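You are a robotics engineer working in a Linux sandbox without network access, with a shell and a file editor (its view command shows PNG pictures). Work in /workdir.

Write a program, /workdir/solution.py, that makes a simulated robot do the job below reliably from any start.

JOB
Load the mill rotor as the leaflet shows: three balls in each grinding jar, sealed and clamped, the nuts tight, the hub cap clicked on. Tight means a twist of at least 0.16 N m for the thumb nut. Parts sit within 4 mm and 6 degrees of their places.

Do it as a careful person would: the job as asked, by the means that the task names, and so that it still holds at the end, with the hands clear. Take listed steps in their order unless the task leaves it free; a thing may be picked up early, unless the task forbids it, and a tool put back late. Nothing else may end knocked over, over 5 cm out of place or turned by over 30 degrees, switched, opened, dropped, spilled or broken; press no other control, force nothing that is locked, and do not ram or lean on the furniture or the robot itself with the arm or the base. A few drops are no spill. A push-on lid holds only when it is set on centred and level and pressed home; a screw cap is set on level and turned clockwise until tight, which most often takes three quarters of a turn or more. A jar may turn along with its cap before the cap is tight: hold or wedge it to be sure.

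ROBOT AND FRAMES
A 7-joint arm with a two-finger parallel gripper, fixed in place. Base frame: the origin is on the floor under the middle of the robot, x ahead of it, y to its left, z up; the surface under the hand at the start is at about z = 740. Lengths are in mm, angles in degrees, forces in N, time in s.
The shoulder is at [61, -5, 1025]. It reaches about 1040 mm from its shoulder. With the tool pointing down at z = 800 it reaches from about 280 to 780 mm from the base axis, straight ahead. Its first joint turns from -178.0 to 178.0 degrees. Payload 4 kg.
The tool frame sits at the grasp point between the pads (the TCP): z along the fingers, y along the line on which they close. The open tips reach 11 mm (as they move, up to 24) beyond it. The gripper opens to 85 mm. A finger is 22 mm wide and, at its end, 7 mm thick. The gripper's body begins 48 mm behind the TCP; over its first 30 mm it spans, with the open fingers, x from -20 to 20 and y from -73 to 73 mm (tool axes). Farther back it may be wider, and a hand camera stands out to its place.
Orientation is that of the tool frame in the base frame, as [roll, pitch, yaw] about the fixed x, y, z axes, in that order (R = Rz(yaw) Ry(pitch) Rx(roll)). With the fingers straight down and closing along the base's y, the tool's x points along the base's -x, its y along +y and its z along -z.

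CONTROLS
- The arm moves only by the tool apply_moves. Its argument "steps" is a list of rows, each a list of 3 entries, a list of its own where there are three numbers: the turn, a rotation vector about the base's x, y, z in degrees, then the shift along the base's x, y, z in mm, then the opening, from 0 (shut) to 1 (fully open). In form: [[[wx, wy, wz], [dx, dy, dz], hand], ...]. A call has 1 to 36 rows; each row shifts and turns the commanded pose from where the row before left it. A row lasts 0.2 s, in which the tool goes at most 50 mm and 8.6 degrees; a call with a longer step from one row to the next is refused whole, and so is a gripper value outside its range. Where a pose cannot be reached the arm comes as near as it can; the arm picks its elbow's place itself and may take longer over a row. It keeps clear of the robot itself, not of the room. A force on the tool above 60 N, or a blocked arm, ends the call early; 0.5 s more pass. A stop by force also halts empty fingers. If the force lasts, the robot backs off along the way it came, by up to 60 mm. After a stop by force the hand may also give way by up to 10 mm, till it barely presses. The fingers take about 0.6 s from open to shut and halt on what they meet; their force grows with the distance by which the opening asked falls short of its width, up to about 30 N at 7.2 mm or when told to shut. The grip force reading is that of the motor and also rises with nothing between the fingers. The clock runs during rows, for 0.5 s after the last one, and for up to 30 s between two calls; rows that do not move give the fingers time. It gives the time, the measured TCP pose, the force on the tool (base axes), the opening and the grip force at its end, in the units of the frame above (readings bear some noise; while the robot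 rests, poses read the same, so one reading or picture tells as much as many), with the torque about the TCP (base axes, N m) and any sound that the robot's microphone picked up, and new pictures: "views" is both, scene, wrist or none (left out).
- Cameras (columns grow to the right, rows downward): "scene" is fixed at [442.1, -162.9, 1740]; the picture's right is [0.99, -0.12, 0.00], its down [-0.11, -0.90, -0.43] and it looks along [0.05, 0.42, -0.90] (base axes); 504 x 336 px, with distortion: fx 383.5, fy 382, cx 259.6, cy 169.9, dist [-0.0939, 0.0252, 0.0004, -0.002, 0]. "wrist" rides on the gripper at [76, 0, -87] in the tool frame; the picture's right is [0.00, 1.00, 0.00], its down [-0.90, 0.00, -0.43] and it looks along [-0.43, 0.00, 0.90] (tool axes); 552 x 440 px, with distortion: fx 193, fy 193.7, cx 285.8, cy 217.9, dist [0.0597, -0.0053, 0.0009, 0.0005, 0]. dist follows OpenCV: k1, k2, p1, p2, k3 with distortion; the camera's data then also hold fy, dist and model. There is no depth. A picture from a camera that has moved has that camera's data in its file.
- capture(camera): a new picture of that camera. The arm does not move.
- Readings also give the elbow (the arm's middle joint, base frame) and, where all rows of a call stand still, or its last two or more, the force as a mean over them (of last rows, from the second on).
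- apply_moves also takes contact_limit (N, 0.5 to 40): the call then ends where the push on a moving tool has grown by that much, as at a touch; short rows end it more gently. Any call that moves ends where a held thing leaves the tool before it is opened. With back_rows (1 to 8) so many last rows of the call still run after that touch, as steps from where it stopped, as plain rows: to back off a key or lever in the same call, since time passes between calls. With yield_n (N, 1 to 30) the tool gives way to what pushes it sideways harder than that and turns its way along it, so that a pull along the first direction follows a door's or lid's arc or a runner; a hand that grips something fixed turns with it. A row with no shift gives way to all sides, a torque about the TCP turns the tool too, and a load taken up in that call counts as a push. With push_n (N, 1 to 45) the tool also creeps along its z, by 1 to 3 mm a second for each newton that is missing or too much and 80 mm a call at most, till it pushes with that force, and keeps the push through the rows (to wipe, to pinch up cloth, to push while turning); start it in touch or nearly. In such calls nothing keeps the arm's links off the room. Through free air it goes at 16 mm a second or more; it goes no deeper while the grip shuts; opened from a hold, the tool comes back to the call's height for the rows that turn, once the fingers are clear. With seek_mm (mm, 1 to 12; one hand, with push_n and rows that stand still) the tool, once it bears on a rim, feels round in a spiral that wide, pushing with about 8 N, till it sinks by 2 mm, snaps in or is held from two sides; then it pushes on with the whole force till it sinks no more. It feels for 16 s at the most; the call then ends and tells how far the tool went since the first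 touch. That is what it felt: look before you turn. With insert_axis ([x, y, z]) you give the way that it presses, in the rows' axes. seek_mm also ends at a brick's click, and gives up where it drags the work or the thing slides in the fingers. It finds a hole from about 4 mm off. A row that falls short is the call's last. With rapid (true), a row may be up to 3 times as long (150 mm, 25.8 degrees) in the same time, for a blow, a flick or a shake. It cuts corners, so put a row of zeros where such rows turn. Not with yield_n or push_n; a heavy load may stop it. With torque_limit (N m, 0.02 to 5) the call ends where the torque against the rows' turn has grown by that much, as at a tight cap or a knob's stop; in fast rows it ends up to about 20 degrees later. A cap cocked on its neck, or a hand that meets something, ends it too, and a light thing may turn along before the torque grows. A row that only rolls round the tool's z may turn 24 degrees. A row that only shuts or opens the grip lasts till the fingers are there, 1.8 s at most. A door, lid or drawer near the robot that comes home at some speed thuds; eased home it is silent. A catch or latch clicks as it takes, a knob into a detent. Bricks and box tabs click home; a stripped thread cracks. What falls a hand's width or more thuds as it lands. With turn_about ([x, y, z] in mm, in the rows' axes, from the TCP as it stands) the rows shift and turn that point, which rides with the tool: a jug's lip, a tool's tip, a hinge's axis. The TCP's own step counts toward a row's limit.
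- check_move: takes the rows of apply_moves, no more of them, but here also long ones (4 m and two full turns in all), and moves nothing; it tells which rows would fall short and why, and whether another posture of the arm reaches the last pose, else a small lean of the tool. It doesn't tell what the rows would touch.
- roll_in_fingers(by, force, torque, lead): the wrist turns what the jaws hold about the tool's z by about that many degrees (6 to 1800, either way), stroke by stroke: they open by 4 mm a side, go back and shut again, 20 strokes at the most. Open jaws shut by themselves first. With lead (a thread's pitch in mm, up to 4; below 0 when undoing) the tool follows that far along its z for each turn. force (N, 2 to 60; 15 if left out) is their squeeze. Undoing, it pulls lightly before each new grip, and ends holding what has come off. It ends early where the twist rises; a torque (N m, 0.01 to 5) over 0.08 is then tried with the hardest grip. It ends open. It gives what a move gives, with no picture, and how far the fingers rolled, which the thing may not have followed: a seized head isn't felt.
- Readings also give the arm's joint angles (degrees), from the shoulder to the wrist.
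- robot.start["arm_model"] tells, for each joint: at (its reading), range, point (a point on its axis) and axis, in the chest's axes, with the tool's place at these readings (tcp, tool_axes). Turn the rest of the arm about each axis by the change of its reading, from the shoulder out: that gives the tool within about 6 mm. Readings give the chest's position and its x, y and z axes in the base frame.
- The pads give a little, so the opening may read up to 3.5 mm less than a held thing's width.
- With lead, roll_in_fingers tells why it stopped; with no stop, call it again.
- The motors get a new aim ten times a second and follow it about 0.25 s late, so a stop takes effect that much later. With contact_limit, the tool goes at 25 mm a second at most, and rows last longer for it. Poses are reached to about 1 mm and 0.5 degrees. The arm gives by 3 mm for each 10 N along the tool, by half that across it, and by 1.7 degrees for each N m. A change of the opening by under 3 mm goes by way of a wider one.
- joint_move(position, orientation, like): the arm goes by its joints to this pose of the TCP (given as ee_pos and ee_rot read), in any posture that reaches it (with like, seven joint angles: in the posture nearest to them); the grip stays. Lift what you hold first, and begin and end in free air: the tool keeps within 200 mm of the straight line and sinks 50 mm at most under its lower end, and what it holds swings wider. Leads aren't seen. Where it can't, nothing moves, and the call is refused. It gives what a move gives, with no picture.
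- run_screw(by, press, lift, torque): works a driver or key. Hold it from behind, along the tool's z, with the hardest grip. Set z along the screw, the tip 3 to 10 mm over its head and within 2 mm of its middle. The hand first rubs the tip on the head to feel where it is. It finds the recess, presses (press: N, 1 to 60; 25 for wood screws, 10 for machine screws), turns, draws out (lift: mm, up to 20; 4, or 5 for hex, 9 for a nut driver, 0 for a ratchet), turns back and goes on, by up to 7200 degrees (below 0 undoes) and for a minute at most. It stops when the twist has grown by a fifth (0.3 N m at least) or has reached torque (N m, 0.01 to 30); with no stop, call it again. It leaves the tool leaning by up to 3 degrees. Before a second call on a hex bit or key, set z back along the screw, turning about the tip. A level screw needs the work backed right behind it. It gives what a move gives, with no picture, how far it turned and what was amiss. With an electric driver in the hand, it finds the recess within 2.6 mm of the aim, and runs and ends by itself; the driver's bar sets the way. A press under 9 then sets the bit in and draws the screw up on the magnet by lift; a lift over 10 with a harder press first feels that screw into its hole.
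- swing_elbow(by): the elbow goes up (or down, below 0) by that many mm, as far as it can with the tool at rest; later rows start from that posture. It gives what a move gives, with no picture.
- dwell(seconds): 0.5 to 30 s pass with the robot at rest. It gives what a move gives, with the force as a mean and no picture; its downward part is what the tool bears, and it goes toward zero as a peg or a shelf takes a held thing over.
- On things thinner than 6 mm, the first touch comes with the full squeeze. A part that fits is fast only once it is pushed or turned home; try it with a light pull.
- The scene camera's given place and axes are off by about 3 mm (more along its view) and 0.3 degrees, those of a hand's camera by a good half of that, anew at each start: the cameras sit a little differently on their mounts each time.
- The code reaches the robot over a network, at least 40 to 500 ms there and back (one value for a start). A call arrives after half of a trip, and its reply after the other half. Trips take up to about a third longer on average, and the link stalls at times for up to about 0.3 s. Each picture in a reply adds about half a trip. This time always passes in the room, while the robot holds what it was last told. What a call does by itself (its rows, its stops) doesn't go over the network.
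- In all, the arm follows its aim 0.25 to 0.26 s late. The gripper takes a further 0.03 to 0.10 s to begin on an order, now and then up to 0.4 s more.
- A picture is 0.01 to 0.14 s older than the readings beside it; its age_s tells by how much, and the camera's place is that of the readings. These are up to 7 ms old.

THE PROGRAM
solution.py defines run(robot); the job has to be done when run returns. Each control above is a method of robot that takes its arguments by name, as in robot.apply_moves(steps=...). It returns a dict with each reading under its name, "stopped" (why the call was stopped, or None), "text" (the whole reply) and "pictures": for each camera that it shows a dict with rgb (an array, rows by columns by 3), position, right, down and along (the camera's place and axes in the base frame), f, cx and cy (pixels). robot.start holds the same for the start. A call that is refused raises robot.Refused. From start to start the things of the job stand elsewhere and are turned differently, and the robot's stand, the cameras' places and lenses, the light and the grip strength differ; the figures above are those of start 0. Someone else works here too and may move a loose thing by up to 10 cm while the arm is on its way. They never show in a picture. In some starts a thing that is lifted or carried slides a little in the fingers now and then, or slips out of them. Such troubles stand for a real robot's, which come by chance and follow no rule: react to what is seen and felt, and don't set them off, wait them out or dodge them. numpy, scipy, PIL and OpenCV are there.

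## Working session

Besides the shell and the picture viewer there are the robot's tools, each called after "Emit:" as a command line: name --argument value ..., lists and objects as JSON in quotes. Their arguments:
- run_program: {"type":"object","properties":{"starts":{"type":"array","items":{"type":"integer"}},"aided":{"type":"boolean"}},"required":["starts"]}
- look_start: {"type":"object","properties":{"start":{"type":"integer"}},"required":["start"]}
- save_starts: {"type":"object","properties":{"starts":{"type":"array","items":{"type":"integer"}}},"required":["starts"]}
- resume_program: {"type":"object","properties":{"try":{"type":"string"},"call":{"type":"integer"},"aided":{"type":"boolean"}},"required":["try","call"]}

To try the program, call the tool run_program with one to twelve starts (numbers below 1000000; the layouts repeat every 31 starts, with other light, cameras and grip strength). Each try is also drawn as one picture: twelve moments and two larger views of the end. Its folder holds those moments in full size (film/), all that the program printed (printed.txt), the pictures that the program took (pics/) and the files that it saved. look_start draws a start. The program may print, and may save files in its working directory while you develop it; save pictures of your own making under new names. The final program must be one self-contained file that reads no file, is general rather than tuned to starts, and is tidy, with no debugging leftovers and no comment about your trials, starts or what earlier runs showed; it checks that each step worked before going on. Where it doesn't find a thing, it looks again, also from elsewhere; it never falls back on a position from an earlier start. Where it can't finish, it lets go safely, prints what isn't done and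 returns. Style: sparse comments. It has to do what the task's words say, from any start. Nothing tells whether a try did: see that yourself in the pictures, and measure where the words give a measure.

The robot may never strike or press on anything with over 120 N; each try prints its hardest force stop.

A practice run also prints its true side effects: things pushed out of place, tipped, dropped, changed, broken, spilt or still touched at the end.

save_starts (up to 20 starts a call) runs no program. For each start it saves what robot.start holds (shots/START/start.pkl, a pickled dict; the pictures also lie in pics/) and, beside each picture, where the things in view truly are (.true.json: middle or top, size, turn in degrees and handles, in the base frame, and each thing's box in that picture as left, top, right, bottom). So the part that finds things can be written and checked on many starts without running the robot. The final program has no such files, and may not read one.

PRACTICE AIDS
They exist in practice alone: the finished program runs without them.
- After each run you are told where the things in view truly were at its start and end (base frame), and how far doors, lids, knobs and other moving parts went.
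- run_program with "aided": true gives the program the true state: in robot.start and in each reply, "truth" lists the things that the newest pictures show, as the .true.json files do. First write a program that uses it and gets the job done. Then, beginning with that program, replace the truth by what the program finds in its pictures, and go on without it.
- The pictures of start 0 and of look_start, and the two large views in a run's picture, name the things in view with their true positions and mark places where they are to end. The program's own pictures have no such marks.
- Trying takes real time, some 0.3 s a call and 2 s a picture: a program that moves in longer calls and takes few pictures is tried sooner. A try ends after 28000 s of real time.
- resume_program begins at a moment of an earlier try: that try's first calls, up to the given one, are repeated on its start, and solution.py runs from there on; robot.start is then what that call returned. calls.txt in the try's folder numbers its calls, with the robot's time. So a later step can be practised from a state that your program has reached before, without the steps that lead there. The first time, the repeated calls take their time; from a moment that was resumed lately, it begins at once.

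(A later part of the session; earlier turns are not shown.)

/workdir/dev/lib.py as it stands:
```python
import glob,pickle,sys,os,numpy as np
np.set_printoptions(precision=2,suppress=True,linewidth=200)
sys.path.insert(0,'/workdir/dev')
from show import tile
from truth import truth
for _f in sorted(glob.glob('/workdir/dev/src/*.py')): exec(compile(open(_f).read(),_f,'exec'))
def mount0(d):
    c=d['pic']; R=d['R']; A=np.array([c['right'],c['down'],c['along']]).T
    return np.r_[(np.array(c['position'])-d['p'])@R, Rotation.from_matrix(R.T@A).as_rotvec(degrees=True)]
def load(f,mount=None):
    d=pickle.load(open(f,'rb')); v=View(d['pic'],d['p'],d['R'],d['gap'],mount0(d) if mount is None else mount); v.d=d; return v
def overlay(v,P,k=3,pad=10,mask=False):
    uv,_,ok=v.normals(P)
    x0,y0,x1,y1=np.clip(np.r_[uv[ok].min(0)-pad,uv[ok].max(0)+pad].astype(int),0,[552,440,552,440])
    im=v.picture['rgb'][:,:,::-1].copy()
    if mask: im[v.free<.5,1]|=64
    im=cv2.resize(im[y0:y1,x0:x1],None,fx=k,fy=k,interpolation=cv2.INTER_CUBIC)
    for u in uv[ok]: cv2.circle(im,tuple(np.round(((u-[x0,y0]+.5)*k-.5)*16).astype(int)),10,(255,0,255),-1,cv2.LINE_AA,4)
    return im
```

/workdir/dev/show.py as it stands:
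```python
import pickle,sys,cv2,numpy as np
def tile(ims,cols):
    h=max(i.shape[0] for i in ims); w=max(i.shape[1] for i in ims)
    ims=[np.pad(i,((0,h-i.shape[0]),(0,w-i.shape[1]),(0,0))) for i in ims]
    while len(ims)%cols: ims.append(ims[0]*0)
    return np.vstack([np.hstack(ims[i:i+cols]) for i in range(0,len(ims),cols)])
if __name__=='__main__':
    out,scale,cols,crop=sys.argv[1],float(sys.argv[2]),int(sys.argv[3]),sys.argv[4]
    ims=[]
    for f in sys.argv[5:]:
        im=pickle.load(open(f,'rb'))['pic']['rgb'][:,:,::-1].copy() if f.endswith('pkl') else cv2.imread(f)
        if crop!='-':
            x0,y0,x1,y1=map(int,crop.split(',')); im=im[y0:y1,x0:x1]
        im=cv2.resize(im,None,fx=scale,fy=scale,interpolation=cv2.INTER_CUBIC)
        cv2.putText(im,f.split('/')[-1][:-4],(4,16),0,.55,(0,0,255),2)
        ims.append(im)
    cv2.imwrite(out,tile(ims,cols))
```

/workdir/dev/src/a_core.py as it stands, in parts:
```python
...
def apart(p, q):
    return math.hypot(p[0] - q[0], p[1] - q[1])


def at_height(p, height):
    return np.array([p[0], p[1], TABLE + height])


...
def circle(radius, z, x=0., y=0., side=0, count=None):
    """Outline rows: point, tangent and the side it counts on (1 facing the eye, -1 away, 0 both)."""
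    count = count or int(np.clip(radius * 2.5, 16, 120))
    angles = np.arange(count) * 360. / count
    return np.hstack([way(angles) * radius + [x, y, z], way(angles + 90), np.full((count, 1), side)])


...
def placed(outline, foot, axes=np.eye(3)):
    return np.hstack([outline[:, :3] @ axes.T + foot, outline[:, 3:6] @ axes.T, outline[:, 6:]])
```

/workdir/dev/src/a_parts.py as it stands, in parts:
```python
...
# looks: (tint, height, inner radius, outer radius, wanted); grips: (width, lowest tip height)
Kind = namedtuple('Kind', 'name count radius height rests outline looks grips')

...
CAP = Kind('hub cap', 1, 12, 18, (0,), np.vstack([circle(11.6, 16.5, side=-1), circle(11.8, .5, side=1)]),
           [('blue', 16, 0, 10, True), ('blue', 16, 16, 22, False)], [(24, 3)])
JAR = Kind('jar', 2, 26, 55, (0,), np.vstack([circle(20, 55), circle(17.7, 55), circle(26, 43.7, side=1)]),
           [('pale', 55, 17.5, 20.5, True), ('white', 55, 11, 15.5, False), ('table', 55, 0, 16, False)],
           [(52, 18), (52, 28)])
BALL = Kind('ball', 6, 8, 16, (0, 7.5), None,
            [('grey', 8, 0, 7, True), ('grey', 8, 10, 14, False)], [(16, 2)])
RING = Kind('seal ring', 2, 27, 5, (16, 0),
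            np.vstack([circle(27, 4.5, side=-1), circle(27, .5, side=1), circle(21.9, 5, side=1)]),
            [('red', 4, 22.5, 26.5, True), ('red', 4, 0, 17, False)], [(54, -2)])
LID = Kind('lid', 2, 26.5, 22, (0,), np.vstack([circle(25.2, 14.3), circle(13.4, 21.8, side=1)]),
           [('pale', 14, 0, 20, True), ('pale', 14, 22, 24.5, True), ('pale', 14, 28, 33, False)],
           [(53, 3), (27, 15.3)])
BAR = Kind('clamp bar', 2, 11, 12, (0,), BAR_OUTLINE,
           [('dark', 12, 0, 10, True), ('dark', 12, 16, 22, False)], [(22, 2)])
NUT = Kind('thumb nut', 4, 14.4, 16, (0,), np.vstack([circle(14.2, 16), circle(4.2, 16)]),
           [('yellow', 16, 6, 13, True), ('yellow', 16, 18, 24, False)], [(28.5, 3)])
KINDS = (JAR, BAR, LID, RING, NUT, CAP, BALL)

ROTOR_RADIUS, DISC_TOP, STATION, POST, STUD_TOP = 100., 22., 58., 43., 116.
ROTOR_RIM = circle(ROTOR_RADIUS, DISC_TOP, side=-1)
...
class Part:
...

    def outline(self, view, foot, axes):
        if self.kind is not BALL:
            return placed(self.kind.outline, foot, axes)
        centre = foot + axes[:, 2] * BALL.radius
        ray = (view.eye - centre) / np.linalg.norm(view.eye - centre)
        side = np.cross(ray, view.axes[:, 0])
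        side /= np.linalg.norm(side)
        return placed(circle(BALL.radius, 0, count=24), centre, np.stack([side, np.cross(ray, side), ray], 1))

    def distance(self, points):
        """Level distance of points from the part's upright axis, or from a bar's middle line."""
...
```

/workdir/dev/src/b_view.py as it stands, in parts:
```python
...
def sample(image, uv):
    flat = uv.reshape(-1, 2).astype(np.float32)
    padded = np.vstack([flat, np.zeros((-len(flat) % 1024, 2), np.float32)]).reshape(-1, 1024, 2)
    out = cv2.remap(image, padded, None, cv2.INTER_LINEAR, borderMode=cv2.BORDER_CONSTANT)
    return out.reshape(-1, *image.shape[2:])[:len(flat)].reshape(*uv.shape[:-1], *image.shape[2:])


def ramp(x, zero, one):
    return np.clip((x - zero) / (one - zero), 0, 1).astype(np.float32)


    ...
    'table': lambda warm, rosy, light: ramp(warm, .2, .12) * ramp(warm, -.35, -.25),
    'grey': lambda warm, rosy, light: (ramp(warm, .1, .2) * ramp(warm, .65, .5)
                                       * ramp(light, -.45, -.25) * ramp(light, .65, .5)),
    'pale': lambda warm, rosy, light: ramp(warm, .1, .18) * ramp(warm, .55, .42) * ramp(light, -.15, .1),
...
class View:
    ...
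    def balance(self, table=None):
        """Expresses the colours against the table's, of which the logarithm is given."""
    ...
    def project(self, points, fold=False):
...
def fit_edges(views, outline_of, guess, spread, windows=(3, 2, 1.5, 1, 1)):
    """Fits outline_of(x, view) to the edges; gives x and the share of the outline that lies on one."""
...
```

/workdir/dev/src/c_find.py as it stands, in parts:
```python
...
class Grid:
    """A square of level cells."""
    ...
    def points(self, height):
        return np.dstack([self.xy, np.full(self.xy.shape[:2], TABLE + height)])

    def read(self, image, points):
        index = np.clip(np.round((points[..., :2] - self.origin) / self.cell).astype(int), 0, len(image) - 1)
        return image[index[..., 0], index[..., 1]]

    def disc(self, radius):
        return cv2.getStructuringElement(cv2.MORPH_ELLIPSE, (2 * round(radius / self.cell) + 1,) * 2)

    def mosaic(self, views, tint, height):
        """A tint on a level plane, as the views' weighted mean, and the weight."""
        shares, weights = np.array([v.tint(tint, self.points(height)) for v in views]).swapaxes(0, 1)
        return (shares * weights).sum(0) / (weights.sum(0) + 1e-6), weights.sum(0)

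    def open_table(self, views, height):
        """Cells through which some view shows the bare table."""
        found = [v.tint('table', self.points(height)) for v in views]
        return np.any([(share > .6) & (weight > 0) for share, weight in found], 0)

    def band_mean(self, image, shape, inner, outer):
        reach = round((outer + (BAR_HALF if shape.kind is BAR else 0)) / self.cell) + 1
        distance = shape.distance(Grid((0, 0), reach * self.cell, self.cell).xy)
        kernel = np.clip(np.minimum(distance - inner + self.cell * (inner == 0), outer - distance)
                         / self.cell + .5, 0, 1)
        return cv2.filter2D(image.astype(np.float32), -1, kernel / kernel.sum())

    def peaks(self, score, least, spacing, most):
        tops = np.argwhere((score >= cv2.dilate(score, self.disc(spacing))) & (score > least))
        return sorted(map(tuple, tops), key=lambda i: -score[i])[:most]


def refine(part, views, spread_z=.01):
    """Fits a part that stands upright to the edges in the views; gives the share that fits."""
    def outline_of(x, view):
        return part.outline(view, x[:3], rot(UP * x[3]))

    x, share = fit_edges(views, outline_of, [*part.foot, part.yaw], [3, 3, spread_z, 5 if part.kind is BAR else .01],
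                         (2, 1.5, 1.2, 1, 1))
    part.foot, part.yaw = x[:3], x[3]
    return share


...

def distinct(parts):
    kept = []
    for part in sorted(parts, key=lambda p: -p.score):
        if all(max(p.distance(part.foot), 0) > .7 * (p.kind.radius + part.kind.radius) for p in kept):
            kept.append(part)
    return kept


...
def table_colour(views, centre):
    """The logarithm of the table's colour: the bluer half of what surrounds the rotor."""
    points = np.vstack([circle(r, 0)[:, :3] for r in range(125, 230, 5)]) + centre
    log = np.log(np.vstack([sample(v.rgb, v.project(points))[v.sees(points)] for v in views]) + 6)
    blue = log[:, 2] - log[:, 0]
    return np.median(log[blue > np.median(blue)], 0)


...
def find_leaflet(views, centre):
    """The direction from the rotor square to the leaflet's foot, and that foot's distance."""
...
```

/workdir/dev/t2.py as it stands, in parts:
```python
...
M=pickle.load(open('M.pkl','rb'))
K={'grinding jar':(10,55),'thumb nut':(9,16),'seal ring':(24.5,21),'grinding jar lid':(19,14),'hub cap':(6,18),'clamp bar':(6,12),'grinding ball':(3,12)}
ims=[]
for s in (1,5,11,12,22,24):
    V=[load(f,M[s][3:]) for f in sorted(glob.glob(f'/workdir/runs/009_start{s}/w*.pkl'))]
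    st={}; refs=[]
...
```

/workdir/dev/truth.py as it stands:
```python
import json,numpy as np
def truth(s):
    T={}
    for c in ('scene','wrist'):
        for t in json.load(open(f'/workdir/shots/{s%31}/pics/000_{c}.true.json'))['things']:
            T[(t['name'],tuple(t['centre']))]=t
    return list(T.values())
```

View /workdir/v/a.png

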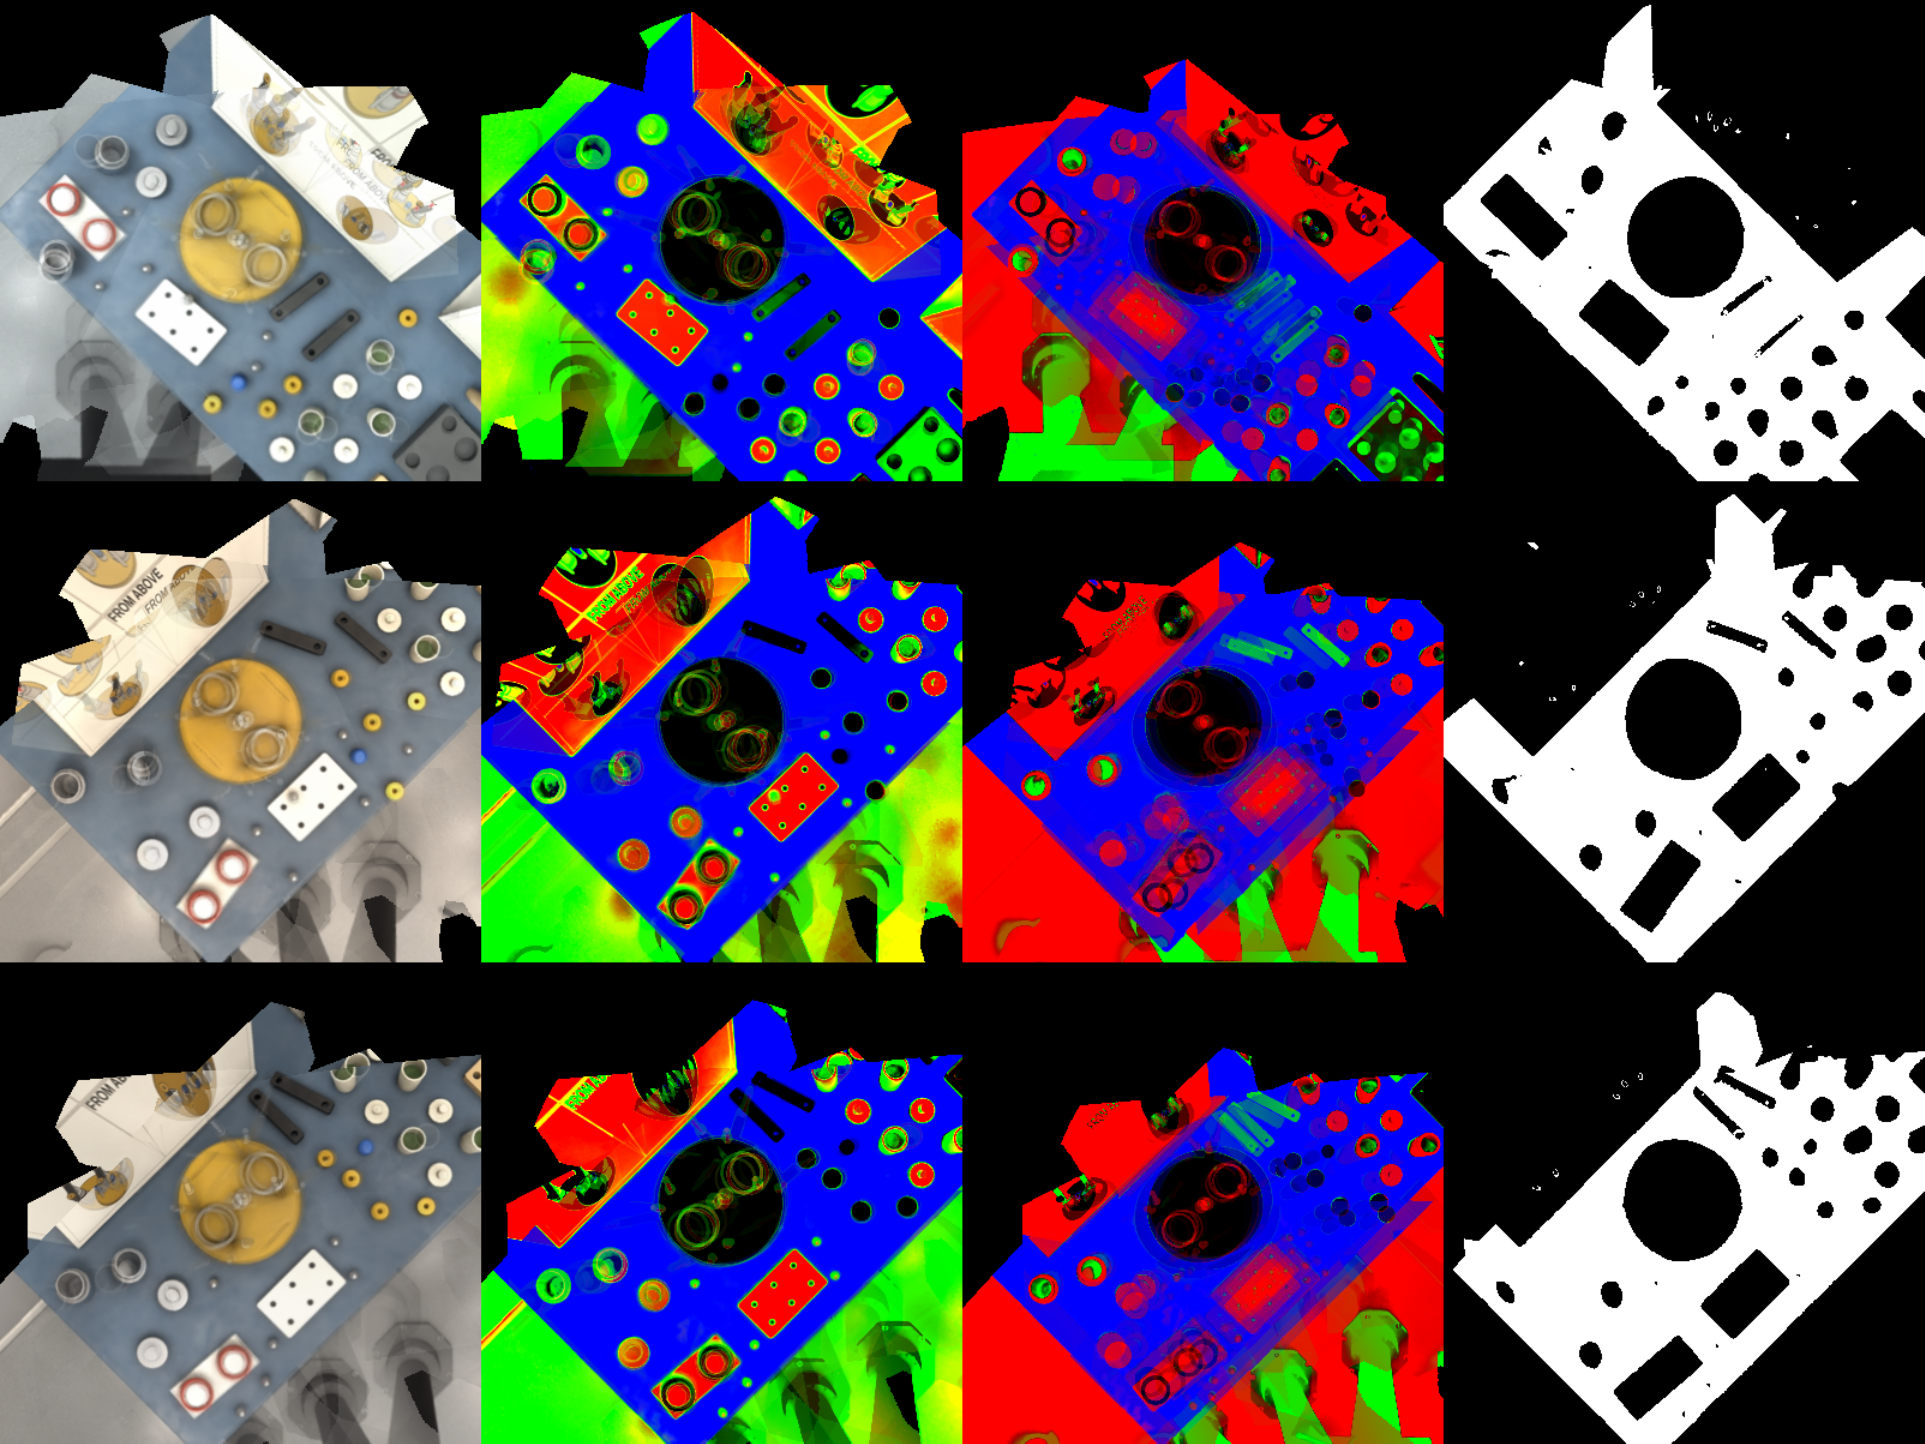

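```bash
cd /workdir/dev; python3 - <<'E'
s=open('src/a_parts.py').read()
s=s.replace("name count radius height rests outline","name count radius height outline")
for a in (" (0,),"," (0, 7.5),"," (16, 0),"): s=s.replace(a,"")
s=s.replace("""[('pale', 55, 17.5, 20.5, True), ('white', 55, 11, 15.5, False), ('table', 55, 0, 16, False)],
           [(52, 18), (52, 28)])""","""[('pale', 55, 17.5, 20.5, True), ('white', 55, 11, 15.5, False), ('table', 55, 0, 16, False),
            ('pale', 44, 30, 36, False)], [(52, 18), (52, 28)])""")
s=s.replace("ROTOR_RADIUS, DISC_TOP,","TRAY_TOP, HOLDER_TOP = 8., 16.\nROTOR_RADIUS, DISC_TOP,")
s=s.replace('''    def outline(self, view, foot, axes):
        if self.kind is not BALL:
            return placed(self.kind.outline, foot, axes)
        centre = foot + axes[:, 2] * BALL.radius
        ray = (view.eye - centre) / np.linalg.norm(view.eye - centre)
        side = np.cross(ray, view.axes[:, 0])
        side /= np.linalg.norm(side)
        return placed(circle(BALL.radius, 0, count=24), centre, np.stack([side, np.cross(ray, side), ray], 1))

''','')
open('src/a_parts.py','w').write(s)
s=open('src/b_view.py').read()
s=s.replace("""    'grey': lambda warm, rosy, light: (ramp(warm, .1, .2) * ramp(warm, .65, .5)
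                                       * ramp(light, -.45, -.25) * ramp(light, .65, .5)),""","""    'grey': lambda warm, rosy, light: (ramp(warm, .08, .18) * ramp(warm, .65, .5) * ramp(rosy - warm / 2, -.13, -.07)
                                       * ramp(light, -.5, -.3) * ramp(light, .62, .48)),""")
open('src/b_view.py','w').write(s)
s=open('src/c_find.py').read()
i=s.index('def refine'); j=s.index('def distinct')
s=s[:i]+'''def fit_upright(part, views, spread=(3, 3, .01)):
    """Fits a part that stands upright to the edges in the views; gives the share that fits."""
    def outline_of(x, view):
        return placed(part.kind.outline, x[:3], rot(UP * x[3]))

    x, share = fit_edges(views, outline_of, [*part.foot, part.yaw], [*spread, 5 if part.kind is BAR else .01],
                         (2, 1.5, 1.2, 1, 1))
    part.foot, part.yaw = x[:3], x[3]
    return share


def ball_likeness(view, centres):
    """A ball is a grey disc with a glint in it and something else around it."""
    rays = view.eye - centres
    rays /= np.linalg.norm(rays, axis=1, keepdims=True)
    side = np.cross(rays, view.axes[:, 0])
    side /= np.linalg.norm(side, axis=1, keepdims=True)
    frames = np.stack([side, np.cross(rays, side), rays], 1)

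    def rings(*radii):
        return centres[:, None] + np.vstack([circle(r, 0)[:, :3] for r in radii]) @ frames

    core, body = (sample(view.colours, view.project(rings(*r)))[..., 2] for r in ((1.5, 3, 4.5), (5.5, 6.5)))
    glint = ramp(core.max(1) - np.median(body, 1), .08, .35)
    return glint * view.tint('grey', rings(5, 6.5))[0].mean(1) * (1 - view.tint('grey', rings(10, 12))[0].mean(1))


def fit_ball(part, views):
    centres = Grid(part.foot, 4, .5).points(part.foot[2] - TABLE + BALL.radius).reshape(-1, 3)
    likeness = np.mean([ball_likeness(v, centres) for v in views], 0)
    part.foot = centres[likeness >= .92 * likeness.max()].mean(0) - BALL.radius * UP
    return likeness.max()


def find_parts(views, grid, kind, rest, allowed=True):
    """Parts of a kind that stand upright at a height, the likeliest first."""
    mosaics = {key: grid.mosaic(views, key[0], rest + key[1]) for key in {look[:2] for look in kind.looks}}
    yaws = np.arange(0, 180, 6.) if kind is BAR else [0.]
    scores = np.ones((len(yaws), *grid.xy.shape[:2]), np.float32)
    for score, yaw in zip(scores, yaws):
        shape = Part(kind, (0, 0, 0), yaw)
        for tint, height, inner, outer, wanted in kind.looks:
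            share, weight = mosaics[tint, height]
            seen = grid.band_mean(weight > 0, shape, inner, outer)
            mean = grid.band_mean(share, shape, inner, outer) / np.maximum(seen, .4)
            score *= (mean if wanted else 1 - mean) * (seen > .3)
    best, found = scores.max(0) * allowed, []
    for i in grid.peaks(best, .15, kind.radius, 4 * kind.count + 6):
        part = Part(kind, at_height(grid.xy[i], rest), yaws[scores[:, i[0], i[1]].argmax()])
        weights = [v.tint('table', (part.foot + UP * kind.height)[None])[1][0] for v in views]
        good = [views[k] for k in np.argsort(weights)[-4:] if weights[k] > .1 * max(weights)]
        if good:
            share = fit_ball(part, good) if kind is BALL else fit_upright(part, good)
            part.score = share * math.sqrt(best[i])
            part.dbg = (round(share, 2), round(float(best[i]), 2), len(good))  #DBG
            found.append(part)
    return distinct(found)


'''+s[j:]
s=s.replace("max(p.distance(part.foot), 0) >","p.distance(part.foot) >")
s+='''
def hull(mask):
    filled = np.zeros(mask.shape, np.uint8)
    cv2.fillConvexPoly(filled, cv2.convexHull(cv2.findNonZero(mask.astype(np.uint8))), 1)
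    return filled > 0


def opened(mask, disc):
    return cv2.morphologyEx(mask.astype(np.uint8), cv2.MORPH_OPEN, disc) > 0


class Bench:
    """What a set of views shows: the loose parts, and the heights of all that stands around them."""

    def __init__(self, views, centre, leaflet, wanted):
        grid = self.grid = Grid(centre, 520, 2)
        direction, foot = leaflet
        depth, across = ((grid.xy - centre[:2]) @ way(direction + a)[:2] for a in (0, -90))
        from_rotor = np.linalg.norm(grid.xy - centre[:2], axis=-1)
        bare = grid.open_table(views, 0)
        labels = ndimage.label(opened(bare, grid.disc(6)))[0]
        table = self.table = hull(labels == np.bincount(labels[labels > 0]).argmax())

        # The leaflets lean back from one line; a column is open where the table goes on behind it.
        columns = np.round(across / grid.cell).astype(int)
        columns -= columns.min()
        strip = (depth > foot + 8) & (depth < foot + 36)
        shut = np.bincount(columns[strip], ~bare[strip], columns.max() + 1) >= np.bincount(
            columns[strip], None, columns.max() + 1) * .6
        behind = ndimage.binary_opening(shut, iterations=15, border_value=1)[columns] & (depth > foot - 2)
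        self.heights = np.where(behind, np.minimum((depth - foot + 4) * math.sqrt(3), 275), 0).astype(np.float32)

        covered = table & ~bare & ~behind & (from_rotor > ROTOR_RADIUS + 4)
        white = grid.mosaic(views, 'white', TRAY_TOP)[0] + grid.mosaic(views, 'red', HOLDER_TOP)[0]
        labels = ndimage.label(opened(ndimage.binary_fill_holes(covered), grid.disc(8)))[0]
        self.trays = np.zeros_like(table)
        for label in np.flatnonzero(np.bincount(labels.ravel()) * grid.cell ** 2 > 5500)[1:]:
            if white[labels == label].mean() > .45:
                box = cv2.boxPoints(cv2.minAreaRect(cv2.findNonZero((labels == label).astype(np.uint8))))
                self.trays |= cv2.fillConvexPoly(0 * table.astype(np.uint8), np.round(box).astype(np.int32), 1) > 0

        near = (cv2.dilate(table.astype(np.uint8), grid.disc(6)) > 0) & ~behind & (from_rotor > ROTOR_RADIUS)
        on_tray, off_tray = (cv2.dilate(m.astype(np.uint8), grid.disc(2)) > 0 for m in (self.trays, ~self.trays))
        self.parts = []
        for kind in KINDS:
            rests = [(0, near & off_tray), (HOLDER_TOP if kind is RING else TRAY_TOP, on_tray)]
            found = distinct([p for rest, where in rests for p in find_parts(views, grid, kind, rest, where)])
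            self.dbg = {**getattr(self, 'dbg', {}), kind.name: found}  #DBG
            self.parts += [p for p in found if p.score > .2 and p in distinct(self.parts + [p])][:wanted[kind.name]]

        for part in self.parts:
            covered &= part.distance(grid.xy) > part.kind.radius + 5
        covered = opened(covered & ~on_tray, grid.disc(4))
        for height in range(8, 57, 8):
            self.heights[covered] = np.maximum(self.heights[covered], height)
            covered &= ~grid.open_table(views, height)
        self.heights[self.trays] = np.maximum(self.heights[self.trays], TRAY_TOP)

'''
open('src/c_find.py','w').write(s)
E
cat > t3.py <<'E'
from lib import *
import time
M=pickle.load(open('M.pkl','rb'))
N={'grinding jar':JAR,'thumb nut':NUT,'seal ring':RING,'grinding jar lid':LID,'hub cap':CAP,'clamp bar':BAR,'grinding ball':BALL}
def views(s):
    V=[load(f,M[s][3:]) for f in sorted(glob.glob(f'/workdir/runs/009_start{s}/w*.pkl'))]
    c=at_height(M[s],0); ref=table_colour(V[:3],c)
    return [v.balance(ref) for v in V],c
def report(B,s,c,ang,kinds=KINDS):
    for k in kinds:
        F=B.dbg[k.name]; T=[t for t in truth(s) if N.get(t['name']) is k]
        def tag(p):
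            e=[apart(p.foot,t['centre']) for t in T]; i=np.argmin(e) if e else 0
            return f"{p.score:.2f}{'*%.0f,%.0f'%(e[i],p.foot[2]-T[i]['foot_top_z'][0]) if e and e[i]<12 else (round((p.foot-c)@way(ang-90)),round((p.foot-c)@way(ang)))}".replace(' ','')
        print('  ',k.name,len(T),*[tag(p) for p in F[:k.count+2]],end=';')
    print()
def draw(B):
    im=cv2.applyColorMap(np.clip(B.heights*4,0,255).astype(np.uint8),cv2.COLORMAP_JET); im[~B.table&(B.heights==0)]=0
    for p in B.parts: im[p.distance(B.grid.xy)<p.kind.radius]=255
    return im[::-1,::-1]
if __name__=='__main__':
  ims=[]
  for s in (1,5,11,12,22,24):
    V,c=views(s); t=time.time()
    lf=find_leaflet(V[:3],c); B=Bench(V,c,lf,{k.name:k.count for k in KINDS}); print(s,time.time()-t); report(B,s,c,lf[0]); ims.append(draw(B))
  cv2.imwrite('/workdir/v/a.png',tile(ims,3))
E
python3 t3.py
```

```text
Traceback (most recent call last):
  File "/workdir/dev/t3.py", line 1, in <module>
    from lib import *
  File "/workdir/dev/lib.py", line 6, in <module>
    for _f in sorted(glob.glob('/workdir/dev/src/*.py')): exec(compile(open(_f).read(),_f,'exec'))
                                                               ~~~~~~~^^^^^^^^^^^^^^^^^^^^^^^^^^^
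  File "/workdir/dev/src/a_parts.py", line 35
    ROTOR_RIM = circle(TRAY_TOP, HOLDER_TOP = 8., 16.
                                                  ^^^
SyntaxError: invalid syntax. Perhaps you forgot a comma?
```

View /workdir/v/a.png

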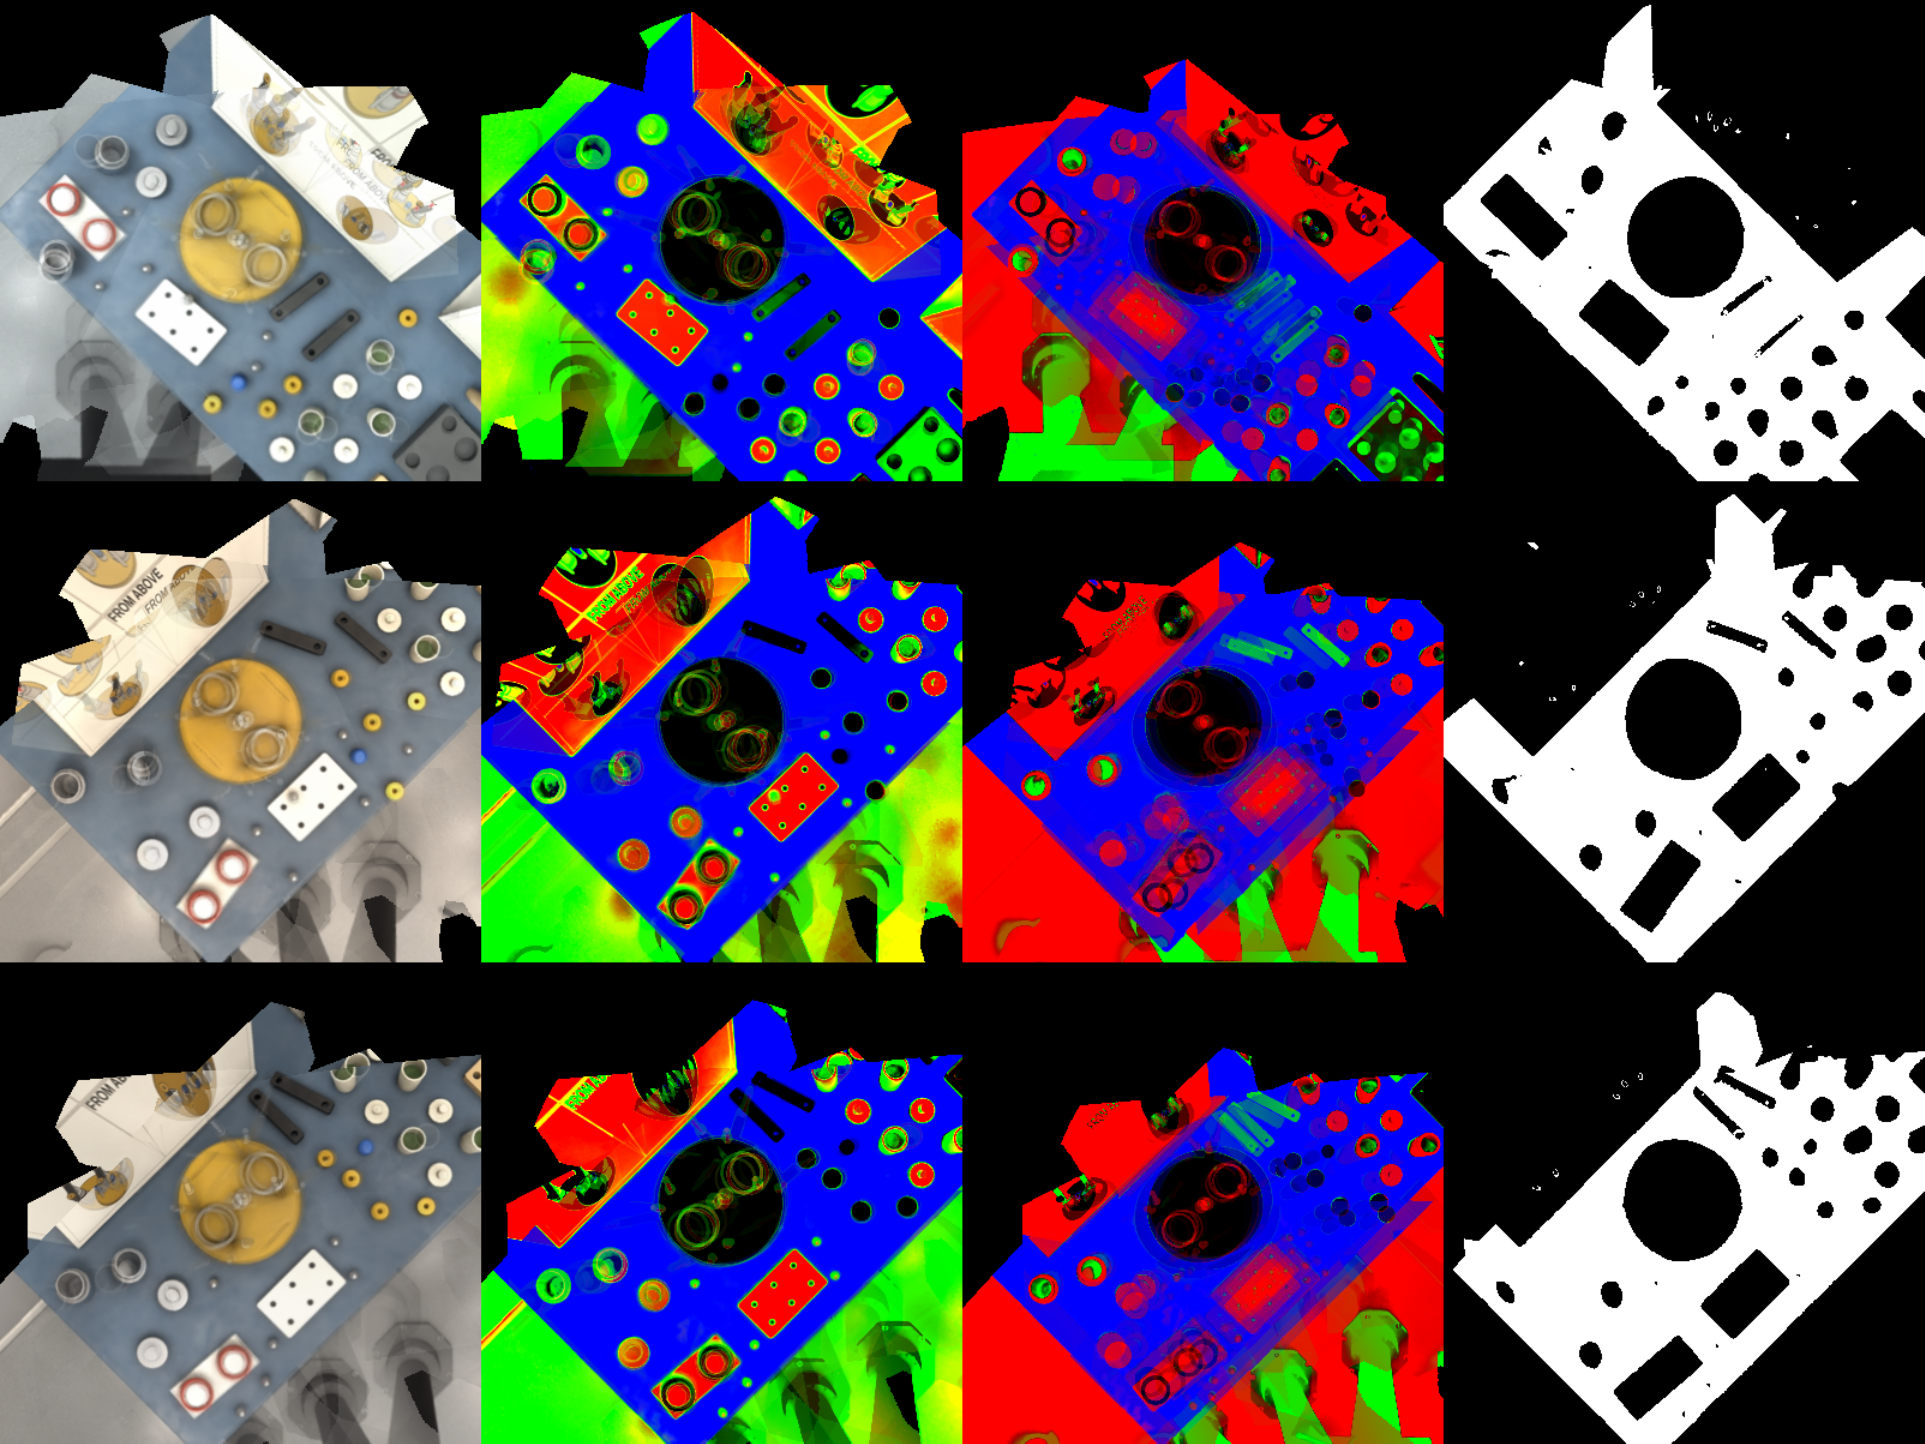

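```bash
cd /workdir/dev; ls -la . src; cat src/a_core.py src/a_parts.py
```

```text
.:
total 56
drwxr-xr-x 3 agent agent 4096 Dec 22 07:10 .
drwxr-xr-x 8 agent agent 4096 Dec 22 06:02 ..
-rw-r--r-- 1 agent agent  850 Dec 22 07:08 M.pkl
-rw-r--r-- 1 agent agent 2588 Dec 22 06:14 base0.py
-rw-r--r-- 1 agent agent 1076 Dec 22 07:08 lib.py
-rw-r--r-- 1 agent agent  878 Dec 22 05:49 show.py
drwxr-xr-x 2 agent agent 4096 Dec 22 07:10 src
-rw-r--r-- 1 agent agent 1762 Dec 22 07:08 t1.py
-rw-r--r-- 1 agent agent 1468 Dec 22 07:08 t2.py
-rw-r--r-- 1 agent agent 1401 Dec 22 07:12 t3.py
-rw-r--r-- 1 agent agent  662 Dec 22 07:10 t4.py
-rw-r--r-- 1 agent agent  248 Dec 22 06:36 truth.py
-rw-r--r-- 1 agent agent 4663 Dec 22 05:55 vis0.py

src:
total 36
drwxr-xr-x 2 agent agent  4096 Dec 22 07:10 .
drwxr-xr-x 3 agent agent  4096 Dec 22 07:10 ..
-rw-r--r-- 1 agent agent  3167 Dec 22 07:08 a_core.py
-rw-r--r-- 1 agent agent  2974 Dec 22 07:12 a_parts.py
-rw-r--r-- 1 agent agent  6842 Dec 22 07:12 b_view.py
-rw-r--r-- 1 agent agent 10800 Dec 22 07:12 c_find.py
"""Loads the mill rotor: hub cap, jars, balls, seal rings, lids, clamp bars and thumb nuts.

Lengths are in mm and angles in degrees. The hand's attitude is a heading (the side that its
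camera is on) and a tilt (how far the fingers swing towards that heading).
"""
import math
from collections import namedtuple

import cv2
import numpy as np
from scipy import ndimage
from scipy.spatial.transform import Rotation

UP = np.array([0., 0., 1.])
TABLE = 740.
SHOULDER = np.array([60., 0., 1025.])
WRIST_REACH, WRIST_TO_TCP, FULL_GAP = 727., 309.5, 85.3


# ---------------------------------------------------------------- geometry

def rot(vector):
    return Rotation.from_rotvec(np.radians(vector)).as_matrix()


def way(angle):
    a = np.radians(angle)
    return np.stack([np.cos(a), np.sin(a), 0 * a], -1)


def wrap(angle, period=360.):
    return (angle + period / 2) % period - period / 2


def azimuth(p):
    return math.degrees(math.atan2(p[1] - SHOULDER[1], p[0] - SHOULDER[0]))


def apart(p, q):
    return math.hypot(p[0] - q[0], p[1] - q[1])


def at_height(p, height):
    return np.array([p[0], p[1], TABLE + height])


def tool_axes(heading, tilt):
    c, s = math.cos(math.radians(heading)), math.sin(math.radians(heading))
    ct, st = math.cos(math.radians(tilt)), math.sin(math.radians(tilt))
    return np.array([[c * ct, s, c * st], [s * ct, -c, s * st], [st, 0., -ct]])


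def reachable(tcp, axes, margin=0.):
    return 255 < np.linalg.norm(tcp - WRIST_TO_TCP * axes[:, 2] - SHOULDER) < WRIST_REACH - margin


def tip_depth(gap):
    """How far the finger tips stand beyond the TCP at this opening."""
    return math.sqrt(57.15 ** 2 - (gap / 2 - 5.3) ** 2) - 32.39


def hand_boxes(gap, shut=None):
    """Boxes (x0, x1, y0, y1, z0, z1) that hold the hand, and its fingers' sweep down to shut."""
    shut = gap if shut is None else shut
    tip, inner, outer = tip_depth(shut), shut / 2, gap / 2
    boxes = [(-20, 20, -40, 40, -90, -48), (66, 100, -15, 15, -112, -82), (38, 75, -15, 15, -125, -105),
             (38, 80, -45, 45, -160, -130), (-55, -38, -20, 20, -125, -85), (-38, 38, -38, 38, -160, -85),
             (-45, 45, -45, 45, -330, -160)]
    for half, thick, low, high in ((11, 7.5, 0, 16), (11, 13, 16, 30), (14, 22, 30, 44), (20, 31, 44, 110)):
        boxes += [(-half, half, inner, outer + thick, tip - high, tip - low),
                  (-half, half, -outer - thick, -inner, tip - high, tip - low)]
    return boxes


def circle(radius, z, x=0., y=0., side=0, count=None):
    """Outline rows: point, tangent and the side it counts on (1 facing the eye, -1 away, 0 both)."""
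    count = count or int(np.clip(radius * 2.5, 16, 120))
    angles = np.arange(count) * 360. / count
    return np.hstack([way(angles) * radius + [x, y, z], way(angles + 90), np.full((count, 1), side)])


def segment(a, b, count, side=0):
    a, b = np.array(a, float), np.array(b, float)
    return np.hstack([np.linspace(a, b, count), np.tile([*(b - a) / np.linalg.norm(b - a), side], (count, 1))])


def placed(outline, foot, axes=np.eye(3)):
    return np.hstack([outline[:, :3] @ axes.T + foot, outline[:, 3:6] @ axes.T, outline[:, 6:]])


# ---------------------------------------------------------------- the parts

# looks: (tint, height, inner radius, outer radius, wanted); grips: (width, lowest tip height)
Kind = namedtuple('Kind', 'name count radius height outline looks grips')

BAR_HALF, BAR_HOLE = 56., 43.
BAR_CORNERS = np.array([(11, -52, 0), (11, 52, 0), (7, 56, 0), (-7, 56, 0),
                        (-11, 52, 0), (-11, -52, 0), (-7, -56, 0), (7, -56, 0)], float)
BAR_OUTLINE = np.vstack([segment(BAR_CORNERS[i] + z * UP, BAR_CORNERS[i + 1] + z * UP, (24, 8)[i // 2 % 2], side)
                         for i in (0, 2, 4, 6) for z, side in ((11.5, -1), (.5, 1))]
                        + [circle(5.1, 12, 0, y) for y in (-BAR_HOLE, BAR_HOLE)])

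CAP = Kind('hub cap', 1, 12, 18, np.vstack([circle(11.6, 16.5, side=-1), circle(11.8, .5, side=1)]),
           [('blue', 16, 0, 10, True), ('blue', 16, 16, 22, False)], [(24, 3)])
JAR = Kind('jar', 2, 26, 55, np.vstack([circle(20, 55), circle(17.7, 55), circle(26, 43.7, side=1)]),
           [('pale', 55, 17.5, 20.5, True), ('white', 55, 11, 15.5, False), ('table', 55, 0, 16, False),
            ('pale', 44, 30, 36, False)], [(52, 18), (52, 28)])
BALL = Kind('ball', 6, 8, 16, None,
            [('grey', 8, 0, 7, True), ('grey', 8, 10, 14, False)], [(16, 2)])
RING = Kind('seal ring', 2, 27, 5,
            np.vstack([circle(27, 4.5, side=-1), circle(27, .5, side=1), circle(21.9, 5, side=1)]),
            [('red', 4, 22.5, 26.5, True), ('red', 4, 0, 17, False)], [(54, -2)])
LID = Kind('lid', 2, 26.5, 22, np.vstack([circle(25.2, 14.3), circle(13.4, 21.8, side=1)]),
           [('pale', 14, 0, 20, True), ('pale', 14, 22, 24.5, True), ('pale', 14, 28, 33, False)],
           [(53, 3), (27, 15.3)])
BAR = Kind('clamp bar', 2, 11, 12, BAR_OUTLINE,
           [('dark', 12, 0, 10, True), ('dark', 12, 16, 22, False)], [(22, 2)])
NUT = Kind('thumb nut', 4, 14.4, 16, np.vstack([circle(14.2, 16), circle(4.2, 16)]),
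           [('yellow', 16, 6, 13, True), ('yellow', 16, 18, 24, False)], [(28.5, 3)])
KINDS = (JAR, BAR, LID, RING, NUT, CAP, BALL)

TRAY_TOP, HOLDER_TOP = 8., 16.
ROTOR_RADIUS, DISC_TOP, STATION, POST, STUD_TOP = 100., 22., 58., 43., 116.
ROTOR_RIM = circle(TRAY_TOP, HOLDER_TOP = 8., 16.
ROTOR_RADIUS, DISC_TOP, side=-1)
ROTOR_OUTLINE = np.vstack([ROTOR_RIM, circle(12.4, 39.1)]
                          + [circle(r, 36, x, count=50) for r in (26.7, 32.2) for x in (-STATION, STATION)])


class Part:
    def __init__(self, kind, foot, yaw=0., score=0.):
        self.kind, self.foot, self.yaw, self.score = kind, np.array(foot, float), yaw, score

    def distance(self, points):
        """Level distance of points from the part's upright axis, or from a bar's middle line."""
        d = points[..., :2] - self.foot[:2]
        if self.kind is BAR:
            along = way(self.yaw + 90)[:2]
            d = d - np.clip(d @ along, -BAR_HALF + 7, BAR_HALF - 7)[..., None] * along
        return np.linalg.norm(d, axis=-1)
```

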